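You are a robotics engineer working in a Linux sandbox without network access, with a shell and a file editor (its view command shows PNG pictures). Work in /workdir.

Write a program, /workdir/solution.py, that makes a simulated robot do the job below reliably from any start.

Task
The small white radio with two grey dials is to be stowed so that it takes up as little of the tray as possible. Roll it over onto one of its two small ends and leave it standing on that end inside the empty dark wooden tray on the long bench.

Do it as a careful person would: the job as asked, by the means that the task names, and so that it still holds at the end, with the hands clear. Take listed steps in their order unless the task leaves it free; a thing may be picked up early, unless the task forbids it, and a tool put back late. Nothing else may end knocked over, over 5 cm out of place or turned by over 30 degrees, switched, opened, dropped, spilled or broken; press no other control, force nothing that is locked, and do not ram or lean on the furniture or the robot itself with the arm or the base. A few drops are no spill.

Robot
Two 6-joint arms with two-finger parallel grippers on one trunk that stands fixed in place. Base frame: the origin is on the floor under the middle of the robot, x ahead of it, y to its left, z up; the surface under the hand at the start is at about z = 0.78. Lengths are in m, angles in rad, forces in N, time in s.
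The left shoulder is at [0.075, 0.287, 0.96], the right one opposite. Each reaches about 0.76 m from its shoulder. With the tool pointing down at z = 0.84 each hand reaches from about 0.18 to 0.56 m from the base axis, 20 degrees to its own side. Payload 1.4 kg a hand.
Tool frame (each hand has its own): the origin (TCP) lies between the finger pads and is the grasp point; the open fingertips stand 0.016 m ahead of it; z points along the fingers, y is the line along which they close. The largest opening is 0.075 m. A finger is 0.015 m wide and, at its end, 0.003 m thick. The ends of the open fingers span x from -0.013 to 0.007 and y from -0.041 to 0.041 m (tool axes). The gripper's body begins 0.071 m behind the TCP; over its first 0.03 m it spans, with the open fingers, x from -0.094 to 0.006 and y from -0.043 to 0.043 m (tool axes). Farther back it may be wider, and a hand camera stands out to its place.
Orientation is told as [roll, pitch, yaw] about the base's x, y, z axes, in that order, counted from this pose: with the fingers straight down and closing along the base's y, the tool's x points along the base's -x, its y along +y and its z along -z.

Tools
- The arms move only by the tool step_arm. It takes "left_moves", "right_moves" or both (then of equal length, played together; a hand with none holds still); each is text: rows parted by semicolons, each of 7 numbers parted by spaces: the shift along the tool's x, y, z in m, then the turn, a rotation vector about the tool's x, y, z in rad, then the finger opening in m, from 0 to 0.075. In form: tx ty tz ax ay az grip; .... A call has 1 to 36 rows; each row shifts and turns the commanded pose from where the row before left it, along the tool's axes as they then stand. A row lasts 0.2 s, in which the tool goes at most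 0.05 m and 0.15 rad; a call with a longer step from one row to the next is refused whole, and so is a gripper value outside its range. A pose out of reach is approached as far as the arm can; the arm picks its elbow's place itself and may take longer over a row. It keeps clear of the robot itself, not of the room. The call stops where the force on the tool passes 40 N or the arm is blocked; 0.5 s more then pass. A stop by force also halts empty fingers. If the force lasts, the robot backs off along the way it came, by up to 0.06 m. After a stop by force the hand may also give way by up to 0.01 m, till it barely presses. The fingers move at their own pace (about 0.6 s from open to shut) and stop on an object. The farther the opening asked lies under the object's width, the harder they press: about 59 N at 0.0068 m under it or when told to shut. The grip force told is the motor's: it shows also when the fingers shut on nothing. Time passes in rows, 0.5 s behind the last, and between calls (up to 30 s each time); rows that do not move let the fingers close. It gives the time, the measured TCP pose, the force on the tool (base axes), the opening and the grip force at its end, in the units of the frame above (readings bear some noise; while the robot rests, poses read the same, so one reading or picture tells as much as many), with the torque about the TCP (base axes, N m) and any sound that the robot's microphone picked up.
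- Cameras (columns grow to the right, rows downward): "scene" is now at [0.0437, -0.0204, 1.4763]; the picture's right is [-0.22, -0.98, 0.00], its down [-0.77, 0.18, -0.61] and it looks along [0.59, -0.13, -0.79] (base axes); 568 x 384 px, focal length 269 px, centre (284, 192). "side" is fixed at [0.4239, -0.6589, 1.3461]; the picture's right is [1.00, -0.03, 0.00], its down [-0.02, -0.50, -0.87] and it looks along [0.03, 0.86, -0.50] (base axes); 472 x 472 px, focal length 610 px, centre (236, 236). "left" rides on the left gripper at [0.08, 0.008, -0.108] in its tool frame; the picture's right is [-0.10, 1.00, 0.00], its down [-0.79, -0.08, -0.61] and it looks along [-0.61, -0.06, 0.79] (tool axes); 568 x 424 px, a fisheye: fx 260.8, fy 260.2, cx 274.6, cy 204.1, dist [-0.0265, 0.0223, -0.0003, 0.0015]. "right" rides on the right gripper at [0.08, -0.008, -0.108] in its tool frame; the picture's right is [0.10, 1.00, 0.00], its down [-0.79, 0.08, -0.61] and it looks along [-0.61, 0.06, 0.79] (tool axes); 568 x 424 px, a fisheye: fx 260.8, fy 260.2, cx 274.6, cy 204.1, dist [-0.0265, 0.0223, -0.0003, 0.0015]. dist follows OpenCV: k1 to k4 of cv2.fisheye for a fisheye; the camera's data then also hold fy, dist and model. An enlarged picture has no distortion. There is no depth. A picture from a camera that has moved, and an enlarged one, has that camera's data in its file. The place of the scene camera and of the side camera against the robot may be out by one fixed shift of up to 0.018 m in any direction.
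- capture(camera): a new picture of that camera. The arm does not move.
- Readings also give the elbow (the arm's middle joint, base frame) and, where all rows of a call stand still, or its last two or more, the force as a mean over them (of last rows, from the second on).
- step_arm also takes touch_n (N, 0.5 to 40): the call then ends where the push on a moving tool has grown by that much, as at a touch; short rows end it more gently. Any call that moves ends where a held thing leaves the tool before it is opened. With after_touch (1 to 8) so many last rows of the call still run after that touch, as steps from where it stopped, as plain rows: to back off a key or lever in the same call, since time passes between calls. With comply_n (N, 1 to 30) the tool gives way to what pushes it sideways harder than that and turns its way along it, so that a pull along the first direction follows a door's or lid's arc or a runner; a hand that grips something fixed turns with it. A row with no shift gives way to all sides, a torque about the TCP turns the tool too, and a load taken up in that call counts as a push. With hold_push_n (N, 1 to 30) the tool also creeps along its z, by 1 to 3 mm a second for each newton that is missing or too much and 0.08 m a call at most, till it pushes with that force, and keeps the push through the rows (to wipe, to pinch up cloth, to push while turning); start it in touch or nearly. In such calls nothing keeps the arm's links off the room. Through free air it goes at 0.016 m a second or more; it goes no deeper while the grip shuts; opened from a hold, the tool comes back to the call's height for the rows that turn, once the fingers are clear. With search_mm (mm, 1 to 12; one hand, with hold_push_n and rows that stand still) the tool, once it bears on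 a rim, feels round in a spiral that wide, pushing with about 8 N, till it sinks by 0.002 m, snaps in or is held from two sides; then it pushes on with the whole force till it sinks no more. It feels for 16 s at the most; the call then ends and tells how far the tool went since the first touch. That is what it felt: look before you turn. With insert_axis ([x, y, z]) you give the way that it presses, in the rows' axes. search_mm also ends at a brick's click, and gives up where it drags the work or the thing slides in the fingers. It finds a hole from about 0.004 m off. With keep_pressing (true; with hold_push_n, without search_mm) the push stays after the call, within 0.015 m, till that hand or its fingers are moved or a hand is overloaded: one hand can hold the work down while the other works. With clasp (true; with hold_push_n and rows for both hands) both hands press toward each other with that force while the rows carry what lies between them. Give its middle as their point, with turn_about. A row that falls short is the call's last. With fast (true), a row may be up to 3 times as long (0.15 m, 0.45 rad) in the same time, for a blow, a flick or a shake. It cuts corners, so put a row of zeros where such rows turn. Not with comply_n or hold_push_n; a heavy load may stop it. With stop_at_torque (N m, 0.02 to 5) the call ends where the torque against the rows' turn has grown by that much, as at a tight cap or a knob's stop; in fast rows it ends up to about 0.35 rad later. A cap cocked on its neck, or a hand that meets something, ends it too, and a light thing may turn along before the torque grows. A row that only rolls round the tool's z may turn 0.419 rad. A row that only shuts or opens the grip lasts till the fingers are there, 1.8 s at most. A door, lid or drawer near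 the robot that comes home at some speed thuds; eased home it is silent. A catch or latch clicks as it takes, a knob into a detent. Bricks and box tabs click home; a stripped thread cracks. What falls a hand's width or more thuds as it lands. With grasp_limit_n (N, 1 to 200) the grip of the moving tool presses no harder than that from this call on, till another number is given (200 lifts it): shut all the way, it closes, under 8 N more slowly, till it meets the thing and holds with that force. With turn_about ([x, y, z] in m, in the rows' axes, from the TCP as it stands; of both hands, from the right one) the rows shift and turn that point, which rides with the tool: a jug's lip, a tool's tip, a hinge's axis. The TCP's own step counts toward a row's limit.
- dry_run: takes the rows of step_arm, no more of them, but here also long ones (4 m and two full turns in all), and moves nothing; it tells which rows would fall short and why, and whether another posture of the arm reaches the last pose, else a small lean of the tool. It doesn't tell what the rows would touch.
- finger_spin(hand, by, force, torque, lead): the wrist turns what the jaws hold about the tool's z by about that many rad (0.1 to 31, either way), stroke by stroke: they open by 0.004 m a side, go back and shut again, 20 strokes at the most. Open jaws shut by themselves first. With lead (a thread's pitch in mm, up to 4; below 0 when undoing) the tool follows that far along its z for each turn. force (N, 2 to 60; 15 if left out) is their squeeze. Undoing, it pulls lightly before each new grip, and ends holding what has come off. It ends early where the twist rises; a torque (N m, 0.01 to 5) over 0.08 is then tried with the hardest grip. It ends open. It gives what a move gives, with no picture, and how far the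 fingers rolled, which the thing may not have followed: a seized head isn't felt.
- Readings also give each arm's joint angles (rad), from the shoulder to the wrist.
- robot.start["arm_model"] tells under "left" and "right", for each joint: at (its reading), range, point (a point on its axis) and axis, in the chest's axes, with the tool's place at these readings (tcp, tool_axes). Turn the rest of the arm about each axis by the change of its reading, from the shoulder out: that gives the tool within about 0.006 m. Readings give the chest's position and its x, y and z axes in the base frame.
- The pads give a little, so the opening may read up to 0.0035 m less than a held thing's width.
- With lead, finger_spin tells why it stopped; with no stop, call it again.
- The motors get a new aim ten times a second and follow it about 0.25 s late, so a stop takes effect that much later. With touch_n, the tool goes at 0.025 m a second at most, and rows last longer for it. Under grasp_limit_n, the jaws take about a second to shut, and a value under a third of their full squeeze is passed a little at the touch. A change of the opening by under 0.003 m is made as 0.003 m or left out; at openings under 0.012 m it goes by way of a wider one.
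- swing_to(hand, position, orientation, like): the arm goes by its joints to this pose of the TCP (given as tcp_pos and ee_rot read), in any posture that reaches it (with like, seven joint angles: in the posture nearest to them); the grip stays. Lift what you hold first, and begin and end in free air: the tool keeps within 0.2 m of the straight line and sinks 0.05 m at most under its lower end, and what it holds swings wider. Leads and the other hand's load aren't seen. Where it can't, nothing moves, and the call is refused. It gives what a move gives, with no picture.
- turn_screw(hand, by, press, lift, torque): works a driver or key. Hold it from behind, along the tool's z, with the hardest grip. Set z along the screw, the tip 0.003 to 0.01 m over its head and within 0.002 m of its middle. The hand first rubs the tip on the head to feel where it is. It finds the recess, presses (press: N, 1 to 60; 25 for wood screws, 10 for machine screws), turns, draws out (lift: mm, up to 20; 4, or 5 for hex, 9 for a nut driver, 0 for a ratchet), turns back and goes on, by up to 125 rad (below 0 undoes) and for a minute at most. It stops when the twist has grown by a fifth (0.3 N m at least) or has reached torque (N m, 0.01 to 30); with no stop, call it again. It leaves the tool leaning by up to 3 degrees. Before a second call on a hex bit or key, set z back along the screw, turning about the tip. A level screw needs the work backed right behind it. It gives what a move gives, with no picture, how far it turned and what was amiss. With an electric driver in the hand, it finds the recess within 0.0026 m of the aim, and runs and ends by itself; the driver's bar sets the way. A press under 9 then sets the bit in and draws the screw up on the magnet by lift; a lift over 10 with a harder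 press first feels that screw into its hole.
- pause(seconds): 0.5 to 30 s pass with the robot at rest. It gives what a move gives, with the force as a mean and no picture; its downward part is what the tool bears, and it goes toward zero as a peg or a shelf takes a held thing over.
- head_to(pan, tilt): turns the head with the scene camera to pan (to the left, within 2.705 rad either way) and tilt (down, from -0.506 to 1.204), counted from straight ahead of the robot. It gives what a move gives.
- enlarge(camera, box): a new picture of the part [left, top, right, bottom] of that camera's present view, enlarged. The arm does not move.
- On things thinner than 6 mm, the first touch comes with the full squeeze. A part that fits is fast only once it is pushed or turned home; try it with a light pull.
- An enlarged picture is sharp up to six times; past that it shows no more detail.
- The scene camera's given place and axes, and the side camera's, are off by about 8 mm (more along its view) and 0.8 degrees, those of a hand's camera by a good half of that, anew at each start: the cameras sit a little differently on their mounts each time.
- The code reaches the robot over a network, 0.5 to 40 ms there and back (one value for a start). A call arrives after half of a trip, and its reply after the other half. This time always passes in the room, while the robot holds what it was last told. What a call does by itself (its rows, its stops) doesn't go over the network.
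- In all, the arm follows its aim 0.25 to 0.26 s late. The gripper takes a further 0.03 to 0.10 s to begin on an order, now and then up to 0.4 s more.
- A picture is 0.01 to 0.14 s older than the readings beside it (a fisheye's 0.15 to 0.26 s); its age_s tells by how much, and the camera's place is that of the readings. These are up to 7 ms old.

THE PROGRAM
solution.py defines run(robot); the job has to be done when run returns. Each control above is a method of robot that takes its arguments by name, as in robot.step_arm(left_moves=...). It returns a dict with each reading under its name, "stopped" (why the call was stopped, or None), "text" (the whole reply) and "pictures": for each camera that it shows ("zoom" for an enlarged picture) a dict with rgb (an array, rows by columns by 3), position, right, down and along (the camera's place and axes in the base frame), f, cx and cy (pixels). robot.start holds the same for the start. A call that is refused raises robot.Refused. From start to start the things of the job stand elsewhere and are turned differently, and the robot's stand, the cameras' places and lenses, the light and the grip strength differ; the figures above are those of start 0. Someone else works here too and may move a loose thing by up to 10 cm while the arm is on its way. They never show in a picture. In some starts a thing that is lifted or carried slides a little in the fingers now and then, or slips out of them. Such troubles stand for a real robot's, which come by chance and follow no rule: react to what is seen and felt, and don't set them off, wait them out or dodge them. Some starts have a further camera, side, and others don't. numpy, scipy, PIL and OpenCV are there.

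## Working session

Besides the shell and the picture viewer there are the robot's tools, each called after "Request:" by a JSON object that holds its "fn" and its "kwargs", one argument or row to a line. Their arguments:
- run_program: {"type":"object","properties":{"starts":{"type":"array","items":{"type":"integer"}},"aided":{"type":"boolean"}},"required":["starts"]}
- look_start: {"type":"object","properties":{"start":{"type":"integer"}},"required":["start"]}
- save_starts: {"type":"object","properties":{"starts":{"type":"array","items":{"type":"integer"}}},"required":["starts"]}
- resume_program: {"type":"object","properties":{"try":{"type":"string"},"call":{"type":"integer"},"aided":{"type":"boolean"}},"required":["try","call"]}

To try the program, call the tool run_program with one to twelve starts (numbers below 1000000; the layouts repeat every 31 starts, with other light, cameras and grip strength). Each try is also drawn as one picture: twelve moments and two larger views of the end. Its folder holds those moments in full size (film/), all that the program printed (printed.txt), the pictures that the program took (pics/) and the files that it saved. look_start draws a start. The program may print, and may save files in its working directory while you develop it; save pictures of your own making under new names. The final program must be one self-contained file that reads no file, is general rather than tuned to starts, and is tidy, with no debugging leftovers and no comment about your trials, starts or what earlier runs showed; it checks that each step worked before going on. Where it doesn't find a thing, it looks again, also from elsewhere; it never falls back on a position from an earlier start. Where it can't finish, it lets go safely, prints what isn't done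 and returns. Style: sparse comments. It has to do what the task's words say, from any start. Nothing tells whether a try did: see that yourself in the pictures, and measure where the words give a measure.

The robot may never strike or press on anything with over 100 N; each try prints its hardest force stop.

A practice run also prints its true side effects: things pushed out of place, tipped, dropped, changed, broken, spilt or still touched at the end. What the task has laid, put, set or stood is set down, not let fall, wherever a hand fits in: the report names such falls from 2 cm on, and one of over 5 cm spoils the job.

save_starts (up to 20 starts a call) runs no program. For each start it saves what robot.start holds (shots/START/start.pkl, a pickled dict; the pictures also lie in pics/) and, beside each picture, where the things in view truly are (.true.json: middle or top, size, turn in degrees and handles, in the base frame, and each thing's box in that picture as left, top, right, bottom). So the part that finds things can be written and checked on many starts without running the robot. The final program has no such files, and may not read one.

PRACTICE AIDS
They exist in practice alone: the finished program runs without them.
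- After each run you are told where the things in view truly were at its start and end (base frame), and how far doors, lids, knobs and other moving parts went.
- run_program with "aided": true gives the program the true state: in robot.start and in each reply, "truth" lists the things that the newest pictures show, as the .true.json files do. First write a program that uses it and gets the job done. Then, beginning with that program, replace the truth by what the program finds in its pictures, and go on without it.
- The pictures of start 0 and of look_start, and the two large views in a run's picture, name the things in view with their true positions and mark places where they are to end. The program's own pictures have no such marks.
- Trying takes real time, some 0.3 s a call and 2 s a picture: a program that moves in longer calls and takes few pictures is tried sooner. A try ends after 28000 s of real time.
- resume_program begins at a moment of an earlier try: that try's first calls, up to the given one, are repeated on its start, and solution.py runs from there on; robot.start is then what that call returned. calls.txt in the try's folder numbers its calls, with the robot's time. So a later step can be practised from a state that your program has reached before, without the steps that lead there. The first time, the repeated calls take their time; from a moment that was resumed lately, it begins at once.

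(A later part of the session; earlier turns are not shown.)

Request:
{"fn": "run_program", "kwargs": {
  "starts": [89,90,91,92,93,94,95,96,97]
}}

```text
start 89: the program ran to its end; ended at 135 s after 70 calls; force stops 0; side effects: none; picture: runs/039_start89/film.png
truly, at the start (base frame, m): battery radio middle [0.524, -0.108, 0.815], turned 7.0 degrees; wooden desk tray middle [0.346, 0.126, 0.807], turned -161.0 degrees; postal scale tare key middle [0.502, -0.445, 0.81], slid to -0.0 (shut 0.0, open 0.002); taxi receipt middle [0.52, 0.43, 0.781], its own corners [[0.48, 0.462, 0.78], [0.475, 0.405, 0.78], [0.56, 0.398, 0.78], [0.565, 0.455, 0.78]], 100% lying open; postal scale middle [0.58, -0.39, 0.799], turned -90.0 degrees; top bench drawer near the plant middle [0.438, 0.38, 0.64], slid to 0.0 (shut 0.0, open 0.39); visitor badge middle [0.51, -0.23, 0.78], turned -87.0 degrees
truly, at the end (base frame, m): battery radio middle [0.291, 0.159, 0.859], turned 41.0 degrees; wooden desk tray middle [0.346, 0.126, 0.807], turned -161.0 degrees; postal scale tare key middle [0.502, -0.445, 0.81], slid to -0.0 (shut 0.0, open 0.002); battery radio volume dial middle [0.317, 0.123, 0.892], turned to 0.0 degrees (shut 0.0, open 240.0); taxi receipt middle [0.52, 0.43, 0.781], its own corners [[0.48, 0.462, 0.78], [0.475, 0.405, 0.78], [0.56, 0.398, 0.78], [0.565, 0.455, 0.78]], 100% lying open; battery radio tuning dial middle [0.317, 0.123, 0.826], turned to 0.0 degrees (shut 0.0, open 270.0); postal scale middle [0.58, -0.39, 0.799], turned -90.0 degrees; visitor badge middle [0.51, -0.23, 0.78], turned -87.0 degrees; top bench drawer near the plant middle [0.438, 0.38, 0.64], slid to 0.0 (shut 0.0, open 0.39)
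truly, parts that move: postal scale tare key slides from 0 (shut) to 2 (open) mm: -0 at the start, -0 to -0 on the way, -0 at the end; top bench drawer near the plant slides from 0 (shut) to 390 (open) mm: 0 at the start, 0 to 0 on the way, 0 at the end; battery radio volume dial turns from 0 (shut) to 240 (open) degrees: 0 at the start, 0 to 0 on the way, 0 at the end; battery radio tuning dial turns from 0 (shut) to 270 (open) degrees: 0 at the start, 0 to 0 on the way, 0 at the end; label printer print key slides from 0 (shut) to 2 (open) mm: -0 at the start, -0 to -0 on the way, -0 at the end; label printer lid turns from 0 (shut) to 95 (open) degrees: -0 at the start, -0 to -0 on the way, -0 at the end; two-hole punch lever turns from 0 (shut) to 50 (open) degrees: -0 at the start, -0 to -0 on the way, -0 at the end
Setback: the radio is no longer where it was.
Setback: the right arm stopped: stopped in row 7 (right hand): the held thing left the tool; the commanded pose is now the measured one.
Done: the radio stands on its end inside the tray.

start 90: the program ran to its end; ended at 106 s after 60 calls; force stops 0; side effects: none; picture: runs/039_start90/film.png
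truly, at the start (base frame, m): battery radio middle [0.565, -0.212, 0.815], turned -145.0 degrees; wooden desk tray middle [0.395, 0.062, 0.807], turned -13.0 degrees; battery radio tuning dial middle [0.536, -0.228, 0.858], turned to 0.0 degrees (shut 0.0, open 270.0); battery radio volume dial middle [0.59, -0.191, 0.858], turned to 0.0 degrees (shut 0.0, open 240.0); visitor badge middle [0.51, -0.33, 0.78], turned -87.0 degrees; taxi receipt middle [0.52, 0.33, 0.781], its own corners [[0.48, 0.362, 0.78], [0.475, 0.305, 0.78], [0.56, 0.298, 0.78], [0.565, 0.355, 0.78]], 100% lying open; top bench drawer near the plant middle [0.438, 0.28, 0.64], slid to 0.0 (shut 0.0, open 0.39); postal scale tare key middle [0.502, -0.545, 0.81], slid to -0.0 (shut 0.0, open 0.002); postal scale middle [0.58, -0.49, 0.799], turned -90.0 degrees
truly, at the end (base frame, m): battery radio middle [0.373, 0.093, 0.859], turned -80.0 degrees; wooden desk tray middle [0.395, 0.062, 0.807], turned -13.0 degrees; postal scale tare key middle [0.502, -0.545, 0.81], slid to -0.0 (shut 0.0, open 0.002); visitor badge middle [0.51, -0.33, 0.78], turned -87.0 degrees; taxi receipt middle [0.52, 0.33, 0.781], its own corners [[0.48, 0.362, 0.78], [0.475, 0.305, 0.78], [0.56, 0.298, 0.78], [0.565, 0.355, 0.78]], 100% lying open; postal scale middle [0.58, -0.49, 0.799], turned -90.0 degrees; battery radio tuning dial middle [0.391, 0.053, 0.892], turned to 0.0 degrees (shut 0.0, open 270.0); top bench drawer near the plant middle [0.438, 0.28, 0.64], slid to 0.0 (shut 0.0, open 0.39); battery radio volume dial middle [0.391, 0.053, 0.826], turned to 0.0 degrees (shut 0.0, open 240.0)
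truly, parts that move: battery radio tuning dial turns from 0 (shut) to 270 (open) degrees: 0 at the start, 0 to 0 on the way, 0 at the end; battery radio volume dial turns from 0 (shut) to 240 (open) degrees: 0 at the start, 0 to 0 on the way, 0 at the end; top bench drawer near the plant slides from 0 (shut) to 390 (open) mm: 0 at the start, 0 to 0 on the way, 0 at the end; postal scale tare key slides from 0 (shut) to 2 (open) mm: -0 at the start, -0 to -0 on the way, -0 at the end; label printer print key slides from 0 (shut) to 2 (open) mm: -0 at the start, -0 to -0 on the way, -0 at the end; label printer lid turns from 0 (shut) to 95 (open) degrees: -0 at the start, -0 to -0 on the way, -0 at the end; plant leaf turns from -40 (shut) to 40 (open) degrees: -0.1 at the start, -0.1 to -0.1 on the way, -0.1 at the end
Setback: the right arm stopped: stopped in row 8 (right hand): the held thing left the tool; the commanded pose is now the measured one.
Done: the radio stands on its end inside the tray.

start 91: the program ran to its end; ended at 115 s after 69 calls; force stops 0; side effects: none; picture: runs/039_start91/film.png
truly, at the start (base frame, m): battery radio middle [0.503, -0.226, 0.815], turned -20.0 degrees; wooden desk tray middle [0.407, 0.109, 0.807], turned 81.0 degrees; battery radio volume dial middle [0.471, -0.217, 0.858], turned to 0.0 degrees (shut 0.0, open 240.0); battery radio tuning dial middle [0.533, -0.24, 0.858], turned to 0.0 degrees (shut 0.0, open 270.0); visitor badge middle [0.51, -0.33, 0.78], turned -87.0 degrees; postal scale tare key middle [0.502, -0.545, 0.81], slid to -0.0 (shut 0.0, open 0.002); postal scale middle [0.58, -0.49, 0.799], turned -90.0 degrees; taxi receipt middle [0.52, 0.33, 0.781], its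 own corners [[0.48, 0.362, 0.78], [0.475, 0.305, 0.78], [0.56, 0.298, 0.78], [0.565, 0.355, 0.78]], 100% lying open
truly, at the end (base frame, m): battery radio middle [0.423, 0.059, 0.859], turned 25.0 degrees; wooden desk tray middle [0.407, 0.109, 0.807], turned 81.0 degrees; postal scale tare key middle [0.502, -0.545, 0.81], slid to -0.0 (shut 0.0, open 0.002); visitor badge middle [0.51, -0.33, 0.78], turned -87.0 degrees; taxi receipt middle [0.52, 0.33, 0.781], its own corners [[0.48, 0.362, 0.78], [0.475, 0.305, 0.78], [0.56, 0.298, 0.78], [0.565, 0.355, 0.78]], 100% lying open; postal scale middle [0.58, -0.49, 0.799], turned -90.0 degrees; battery radio volume dial middle [0.383, 0.076, 0.892], turned to 0.0 degrees (shut 0.0, open 240.0); battery radio tuning dial middle [0.383, 0.076, 0.826], turned to 0.0 degrees (shut 0.0, open 270.0); top bench drawer near the plant middle [0.438, 0.28, 0.64], slid to 0.0 (shut 0.0, open 0.39)
truly, parts that move: battery radio volume dial turns from 0 (shut) to 240 (open) degrees: 0 at the start, 0 to 0 on the way, 0 at the end; battery radio tuning dial turns from 0 (shut) to 270 (open) degrees: 0 at the start, 0 to 0 on the way, 0 at the end; postal scale tare key slides from 0 (shut) to 2 (open) mm: -0 at the start, -0 to -0 on the way, -0 at the end; top bench drawer near the plant slides from 0 (shut) to 390 (open) mm: 0 at the start, 0 to 0 on the way, 0 at the end; label printer print key slides from 0 (shut) to 2 (open) mm: -0 at the start, -0 to -0 on the way, -0 at the end
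Setback: the right arm stopped: stopped in row 1 (right hand): the held thing left the tool; the commanded pose is now the measured one.
Done: the radio stands on its end inside the tray.

start 92: the program ran to its end; ended at 83 s after 44 calls; force stops 0; side effects: none; picture: runs/039_start92/film.png
truly, at the start (base frame, m): battery radio middle [0.542, 0.005, 0.815], turned -94.0 degrees; wooden desk tray middle [0.327, 0.135, 0.807], turned 179.0 degrees; visitor badge middle [0.51, -0.28, 0.78], turned -87.0 degrees; postal scale tare key middle [0.502, -0.495, 0.81], slid to -0.0 (shut 0.0, open 0.002); postal scale middle [0.58, -0.44, 0.799], turned -90.0 degrees; battery radio tuning dial middle [0.537, -0.028, 0.858], turned to -0.0 degrees (shut 0.0, open 270.0); battery radio volume dial middle [0.541, 0.038, 0.858], turned to -0.0 degrees (shut 0.0, open 240.0); taxi receipt middle [0.52, 0.38, 0.781], its own corners [[0.48, 0.412, 0.78], [0.475, 0.355, 0.78], [0.56, 0.348, 0.78], [0.565, 0.405, 0.78]], 100% lying open; sharpener crank middle [0.68, -0.625, 0.841], turned to 0.0 degrees (shut 0.0, open 360.0); top bench drawer near the plant middle [0.438, 0.33, 0.64], slid to 0.0 (shut 0.0, open 0.39)
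truly, at the end (base frame, m): battery radio middle [0.335, 0.108, 0.859], turned -99.0 degrees; wooden desk tray middle [0.327, 0.135, 0.807], turned 179.0 degrees; battery radio volume dial middle [0.338, 0.151, 0.892], turned to 0.0 degrees (shut 0.0, open 240.0); postal scale tare key middle [0.502, -0.495, 0.81], slid to -0.0 (shut 0.0, open 0.002); battery radio tuning dial middle [0.338, 0.151, 0.826], turned to 0.0 degrees (shut 0.0, open 270.0); taxi receipt middle [0.52, 0.38, 0.781], its own corners [[0.48, 0.412, 0.78], [0.475, 0.355, 0.78], [0.56, 0.348, 0.78], [0.565, 0.405, 0.78]], 100% lying open; visitor badge middle [0.51, -0.28, 0.78], turned -87.0 degrees; postal scale middle [0.58, -0.44, 0.799], turned -90.0 degrees; top bench drawer near the plant middle [0.438, 0.33, 0.64], slid to 0.0 (shut 0.0, open 0.39)
truly, parts that move: postal scale tare key slides from 0 (shut) to 2 (open) mm: -0 at the start, -0 to -0 on the way, -0 at the end; battery radio tuning dial turns from 0 (shut) to 270 (open) degrees: -0 at the start, -0 to -0 on the way, 0 at the end; battery radio volume dial turns from 0 (shut) to 240 (open) degrees: -0 at the start, -0 to -0 on the way, 0 at the end; sharpener crank turns from 0 (shut) to 360 (open) degrees: 0 at the start, 0 to 0 on the way, 0 at the end; top bench drawer near the plant slides from 0 (shut) to 390 (open) mm: 0 at the start, 0 to 0 on the way, 0 at the end; heavy stapler lever turns from 0 (shut) to 50 (open) degrees: -0 at the start, -0 to -0 on the way, -0 at the end; two-hole punch lever turns from 0 (shut) to 50 (open) degrees: -0 at the start, -0 to -0 on the way, -0 at the end
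Done: the radio stands on its end inside the tray.

start 93: the program ran to its end; ended at 185 s after 99 calls; force stops 0; side effects: none; picture: runs/039_start93/film.png
truly, at the start (base frame, m): battery radio middle [0.58, -0.125, 0.815], turned -53.0 degrees; wooden desk tray middle [0.45, 0.1, 0.807], turned 90.0 degrees; battery radio volume dial middle [0.558, -0.1, 0.858], turned to -0.0 degrees (shut 0.0, open 240.0); battery radio tuning dial middle [0.598, -0.153, 0.858], turned to -0.0 degrees (shut 0.0, open 270.0); visitor badge middle [0.51, -0.33, 0.78], turned -87.0 degrees; taxi receipt middle [0.52, 0.33, 0.781], its own corners [[0.48, 0.362, 0.78], [0.475, 0.306, 0.78], [0.56, 0.298, 0.78], [0.565, 0.355, 0.78]], 100% lying open
truly, at the end (base frame, m): battery radio middle [0.472, 0.072, 0.859], turned 0.0 degrees; wooden desk tray middle [0.45, 0.1, 0.807], turned 90.0 degrees; postal scale tare key middle [0.502, -0.545, 0.81], slid to -0.0 (shut 0.0, open 0.002); visitor badge middle [0.51, -0.33, 0.78], turned -87.0 degrees; taxi receipt middle [0.52, 0.33, 0.781], its own corners [[0.48, 0.362, 0.78], [0.475, 0.306, 0.78], [0.56, 0.298, 0.78], [0.565, 0.355, 0.78]], 100% lying open; postal scale middle [0.58, -0.49, 0.799], turned -90.0 degrees; battery radio volume dial middle [0.432, 0.09, 0.892], turned to 0.0 degrees (shut 0.0, open 240.0); plant leaf middle [0.2, 0.831, 0.917], turned to -0.1 degrees (shut -40.0, open 40.0); battery radio tuning dial middle [0.432, 0.09, 0.826], turned to 0.0 degrees (shut 0.0, open 270.0); top bench drawer near the plant middle [0.438, 0.28, 0.64], slid to 0.0 (shut 0.0, open 0.39)
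truly, parts that move: battery radio volume dial turns from 0 (shut) to 240 (open) degrees: -0 at the start, -0 to -0 on the way, 0 at the end; battery radio tuning dial turns from 0 (shut) to 270 (open) degrees: -0 at the start, -0 to -0 on the way, 0 at the end; plant leaf turns from -40 (shut) to 40 (open) degrees: -0.1 at the start, -0.1 to -0.1 on the way, -0.1 at the end; top bench drawer near the plant slides from 0 (shut) to 390 (open) mm: 0 at the start, 0 to 0 on the way, 0 at the end; postal scale tare key slides from 0 (shut) to 2 (open) mm: -0 at the start, -0 to -0 on the way, -0 at the end; two-hole punch lever turns from 0 (shut) to 50 (open) degrees: -0 at the start, -0 to -0 on the way, -0 at the end; label printer print key slides from 0 (shut) to 2 (open) mm: -0 at the start, -0 to -0 on the way, -0 at the end; heavy stapler lever turns from 0 (shut) to 50 (open) degrees: -0 at the start, -0 to -0 on the way, -0 at the end
Setback: the radio is no longer where it was.
Setback: the right arm stopped: stopped in row 7 (right hand): the held thing left the tool; the commanded pose is now the measured one.
Setback: the right arm stopped: stopped in row 7 (right hand): the held thing left the tool; the commanded pose is now the measured one.
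Done: the radio stands on its end inside the tray.

start 94: the program ran to its end; ended at 75 s after 41 calls; force stops 0; side effects: none; picture: runs/039_start94/film.png
truly, at the start (base frame, m): battery radio middle [0.539, -0.068, 0.815], turned 54.0 degrees; wooden desk tray middle [0.436, 0.173, 0.807], turned -2.0 degrees; postal scale tare key middle [0.502, -0.495, 0.81], slid to -0.0 (shut 0.0, open 0.002); battery radio tuning dial middle [0.561, -0.043, 0.858], turned to 0.0 degrees (shut 0.0, open 270.0); battery radio volume dial middle [0.522, -0.096, 0.858], turned to 0.0 degrees (shut 0.0, open 240.0); postal scale middle [0.58, -0.44, 0.799], turned -90.0 degrees; visitor badge middle [0.51, -0.28, 0.78], turned -87.0 degrees; taxi receipt middle [0.52, 0.38, 0.781], its own corners [[0.48, 0.412, 0.78], [0.475, 0.356, 0.78], [0.56, 0.348, 0.78], [0.565, 0.405, 0.78]], 100% lying open; top bench drawer near the plant middle [0.438, 0.33, 0.64], slid to 0.0 (shut 0.0, open 0.39)
truly, at the end (base frame, m): battery radio middle [0.406, 0.123, 0.859], turned 32.0 degrees; wooden desk tray middle [0.436, 0.173, 0.807], turned -2.0 degrees; postal scale tare key middle [0.502, -0.495, 0.81], slid to -0.0 (shut 0.0, open 0.002); battery radio volume dial middle [0.363, 0.132, 0.892], turned to 0.0 degrees (shut 0.0, open 240.0); taxi receipt middle [0.52, 0.38, 0.781], its own corners [[0.48, 0.412, 0.78], [0.475, 0.356, 0.78], [0.56, 0.348, 0.78], [0.565, 0.405, 0.78]], 100% lying open; battery radio tuning dial middle [0.363, 0.132, 0.826], turned to 0.0 degrees (shut 0.0, open 270.0); visitor badge middle [0.51, -0.28, 0.78], turned -87.0 degrees; postal scale middle [0.58, -0.44, 0.799], turned -90.0 degrees; top bench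 drawer near the plant middle [0.438, 0.33, 0.64], slid to 0.0 (shut 0.0, open 0.39)
truly, parts that move: postal scale tare key slides from 0 (shut) to 2 (open) mm: -0 at the start, -0 to -0 on the way, -0 at the end; battery radio tuning dial turns from 0 (shut) to 270 (open) degrees: 0 at the start, 0 to 0 on the way, 0 at the end; battery radio volume dial turns from 0 (shut) to 240 (open) degrees: 0 at the start, 0 to 0 on the way, 0 at the end; top bench drawer near the plant slides from 0 (shut) to 390 (open) mm: 0 at the start, 0 to 0 on the way, 0 at the end; label printer print key slides from 0 (shut) to 2 (open) mm: -0 at the start, -0 to -0 on the way, -0 at the end
Done: the radio stands on its end inside the tray.

start 95: the program ran to its end; ended at 88 s after 45 calls; force stops 0; side effects: none; picture: runs/039_start95/film.png
truly, at the start (base frame, m): battery radio middle [0.494, -0.135, 0.815], turned 102.0 degrees; wooden desk tray middle [0.311, 0.118, 0.807], turned -87.0 degrees; battery radio tuning dial middle [0.49, -0.102, 0.858], turned to 0.0 degrees (shut 0.0, open 270.0); battery radio volume dial middle [0.504, -0.166, 0.858], turned to 0.0 degrees (shut 0.0, open 240.0); visitor badge middle [0.51, -0.28, 0.78], turned -87.0 degrees; postal scale tare key middle [0.502, -0.495, 0.81], slid to -0.0 (shut 0.0, open 0.002)
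truly, at the end (base frame, m): battery radio middle [0.258, 0.166, 0.859], turned 6.0 degrees; wooden desk tray middle [0.311, 0.118, 0.807], turned -87.0 degrees; battery radio volume dial middle [0.284, 0.131, 0.892], turned to 0.0 degrees (shut 0.0, open 240.0); postal scale tare key middle [0.502, -0.495, 0.81], slid to -0.0 (shut 0.0, open 0.002); taxi receipt middle [0.52, 0.38, 0.781], its own corners [[0.48, 0.412, 0.78], [0.475, 0.356, 0.78], [0.56, 0.348, 0.78], [0.565, 0.405, 0.78]], 100% lying open; battery radio tuning dial middle [0.284, 0.131, 0.826], turned to 0.0 degrees (shut 0.0, open 270.0); visitor badge middle [0.51, -0.28, 0.78], turned -87.0 degrees; postal scale middle [0.58, -0.44, 0.799], turned -90.0 degrees; top bench drawer near the plant middle [0.438, 0.33, 0.64], slid to 0.0 (shut 0.0, open 0.39)
truly, parts that move: battery radio tuning dial turns from 0 (shut) to 270 (open) degrees: 0 at the start, 0 to 0 on the way, 0 at the end; battery radio volume dial turns from 0 (shut) to 240 (open) degrees: 0 at the start, 0 to 0 on the way, 0 at the end; postal scale tare key slides from 0 (shut) to 2 (open) mm: -0 at the start, -0 to -0 on the way, -0 at the end; top bench drawer near the plant slides from 0 (shut) to 390 (open) mm: 0 at the start, 0 to 0 on the way, 0 at the end; label printer print key slides from 0 (shut) to 2 (open) mm: -0 at the start, -0 to -0 on the way, -0 at the end; label printer lid turns from 0 (shut) to 95 (open) degrees: -0 at the start, -0 to -0 on the way, -0 at the end
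Done: the radio stands on its end inside the tray.

start 96: the program ran to its end; ended at 85 s after 43 calls; force stops 0; side effects: none; picture: runs/039_start96/film.png
truly, at the start (base frame, m): battery radio middle [0.58, -0.039, 0.815], turned 176.0 degrees; wooden desk tray middle [0.45, 0.15, 0.807], turned 90.0 degrees; battery radio tuning dial middle [0.547, -0.033, 0.858], turned to 0.0 degrees (shut 0.0, open 270.0); visitor badge middle [0.51, -0.28, 0.78], turned -87.0 degrees; taxi receipt middle [0.52, 0.38, 0.781], its own corners [[0.48, 0.412, 0.78], [0.475, 0.355, 0.78], [0.56, 0.348, 0.78], [0.565, 0.405, 0.78]], 100% lying open; battery radio volume dial middle [0.613, -0.039, 0.858], turned to 0.0 degrees (shut 0.0, open 240.0); top bench drawer near the plant middle [0.438, 0.33, 0.64], slid to 0.0 (shut 0.0, open 0.39)
truly, at the end (base frame, m): battery radio middle [0.531, -0.012, 0.815], turned 175.0 degrees; wooden desk tray middle [0.45, 0.15, 0.807], turned 90.0 degrees; postal scale tare key middle [0.502, -0.495, 0.81], slid to -0.0 (shut 0.0, open 0.002); taxi receipt middle [0.52, 0.38, 0.781], its own corners [[0.48, 0.412, 0.78], [0.475, 0.355, 0.78], [0.56, 0.348, 0.78], [0.565, 0.405, 0.78]], 100% lying open; visitor badge middle [0.51, -0.28, 0.78], turned -87.0 degrees; postal scale middle [0.58, -0.44, 0.799], turned -90.0 degrees; top bench drawer near the plant middle [0.438, 0.33, 0.64], slid to 0.0 (shut 0.0, open 0.39)
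truly, parts that move: battery radio tuning dial turns from 0 (shut) to 270 (open) degrees: 0 at the start, 0 to 0 on the way, 0 at the end; battery radio volume dial turns from 0 (shut) to 240 (open) degrees: 0 at the start, 0 to 0 on the way, 0 at the end; top bench drawer near the plant slides from 0 (shut) to 390 (open) mm: 0 at the start, 0 to 0 on the way, 0 at the end; postal scale tare key slides from 0 (shut) to 2 (open) mm: -0 at the start, -0 to -0 on the way, -0 at the end; two-hole punch lever turns from 0 (shut) to 50 (open) degrees: -0 at the start, -0 to -0 on the way, -0 at the end
Setback: the radio is no longer where it was.
Setback: the left arm stopped: stopped in row 7 (left hand): the held thing left the tool; the commanded pose is now the measured one.
Not done: the radio was not seen standing in the tray, because neither hand can get a grip on the radio where it lies.

start 97: the program ran to its end; ended at 87 s after 43 calls; force stops 0; side effects: none; picture: runs/039_start97/film.png
truly, at the start (base frame, m): battery radio middle [0.625, -0.059, 0.815], turned -162.0 degrees; wooden desk tray middle [0.475, 0.178, 0.807], turned 94.0 degrees; postal scale tare key middle [0.552, -0.445, 0.81], slid to -0.0 (shut 0.0, open 0.002); battery radio tuning dial middle [0.593, -0.066, 0.858], turned to -0.0 degrees (shut 0.0, open 270.0); postal scale middle [0.63, -0.39, 0.799], turned -90.0 degrees; visitor badge middle [0.56, -0.23, 0.78], turned -87.0 degrees
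truly, at the end (base frame, m): battery radio middle [0.43, 0.125, 0.859], turned -155.0 degrees; wooden desk tray middle [0.475, 0.178, 0.807], turned 94.0 degrees; battery radio tuning dial middle [0.387, 0.129, 0.892], turned to 0.0 degrees (shut 0.0, open 270.0); postal scale tare key middle [0.552, -0.445, 0.81], slid to -0.0 (shut 0.0, open 0.002); battery radio volume dial middle [0.387, 0.129, 0.826], turned to 0.0 degrees (shut 0.0, open 240.0); taxi receipt middle [0.57, 0.43, 0.781], its own corners [[0.53, 0.462, 0.78], [0.525, 0.405, 0.78], [0.61, 0.398, 0.78], [0.615, 0.455, 0.78]], 100% lying open; visitor badge middle [0.56, -0.23, 0.78], turned -87.0 degrees; postal scale middle [0.63, -0.39, 0.799], turned -90.0 degrees; top bench drawer near the plant middle [0.488, 0.38, 0.64], slid to 0.0 (shut 0.0, open 0.39)
truly, parts that move: postal scale tare key slides from 0 (shut) to 2 (open) mm: -0 at the start, -0 to -0 on the way, -0 at the end; battery radio tuning dial turns from 0 (shut) to 270 (open) degrees: -0 at the start, -0 to -0 on the way, 0 at the end; top bench drawer near the plant slides from 0 (shut) to 390 (open) mm: 0 at the start, 0 to 0 on the way, 0 at the end; battery radio volume dial turns from 0 (shut) to 240 (open) degrees: -0 at the start, -0 to -0 on the way, 0 at the end; label printer print key slides from 0 (shut) to 2 (open) mm: -0 at the start, -0 to -0 on the way, -0 at the end; label printer lid turns from 0 (shut) to 95 (open) degrees: -0 at the start, -0 to -0 on the way, -0 at the end; two-hole punch lever turns from 0 (shut) to 50 (open) degrees: -0 at the start, -0 to -0 on the way, -0 at the end
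Done: the radio stands on its end inside the tray.
```

View /workdir/runs/039_start96/film.png

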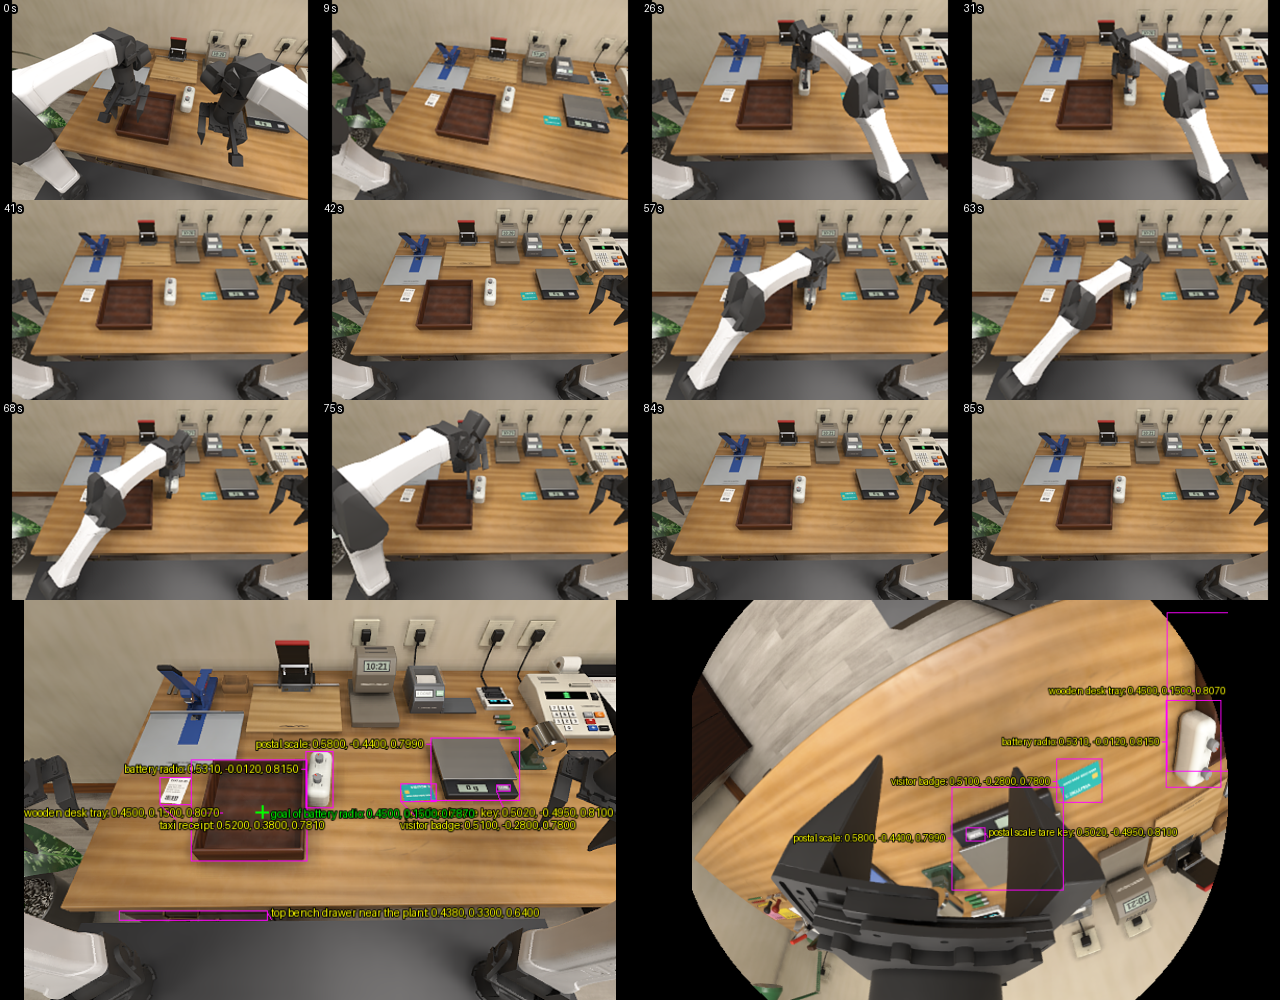

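```bash
cd /workdir && cat runs/039_start96/printed.txt; cut -c1-200 runs/039_start96/calls.txt; ls runs/039_start96 runs/039_start96/pics | head -80; ls; ls src
```

```text
Setback: the radio is no longer where it was.
Setback: the left arm stopped: stopped in row 7 (left hand): the held thing left the tool; the commanded pose is now the measured one.
Not done: the radio was not seen standing in the tray, because neither hand can get a grip on the radio where it lies.
1 4.0 s step_arm
2 9.0 s step_arm
3 10.2 s head_to
4 10.2 s capture
5 11.7 s enlarge
6 26.3 s step_arm
7 28.3 s pause
8 28.4 s capture
9 29.8 s step_arm
10 29.8 s capture
11 31.5 s step_arm
12 34.2 s step_arm
13 35.4 s step_arm
14 40.9 s step_arm
15 41.9 s head_to
16 42.0 s capture
17 43.3 s enlarge
18 51.6 s step_arm
19 53.6 s pause
20 53.6 s capture
21 55.2 s step_arm
22 56.0 s step_arm
23 56.8 s step_arm
24 56.8 s capture
25 58.2 s step_arm
26 58.3 s capture
27 61.1 s step_arm
28 61.1 s capture
29 63.0 s step_arm
30 64.8 s step_arm
31 67.3 s step_arm
32 68.0 s step_arm
33 68.1 s capture
34 69.0 s step_arm
35 70.9 s step_arm
36 72.4 s step_arm
37 75.2 s step_arm
38 76.3 s step_arm
39 82.1 s step_arm
40 82.8 s swing_to
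41 83.8 s head_to
42 83.8 s capture
43 85.2 s enlarge
runs/039_start96:
calls.txt
film
film.png
pics
printed.txt
solution.py

runs/039_start96/pics:
000_left.json
000_left.png
000_right.json
000_right.png
000_scene.json
000_scene.png
000_side.json
000_side.png
005_scene.json
005_scene.png
006_zoom.json
006_zoom.png
010_right.json
010_right.png
012_right.json
012_right.png
020_scene.json
020_scene.png
021_zoom.json
021_zoom.png
025_left.json
025_left.png
030_left.json
030_left.png
032_left.json
032_left.png
034_left.json
034_left.png
041_left.json
041_left.png
052_scene.json
052_scene.png
053_zoom.json
053_zoom.png
__pycache__
build.sh
dev
pics
runs
shots
solution.py
solution_017.py
solution_032.py
solution_037.py
src
src_v1
src_v2
src_v3
src_v4
start0
summ.py
a_base.py
b_kin.py
c_plan.py
d1_cam.py
d2_find.py
e_motion.py
f_survey.py
g_job.py
```

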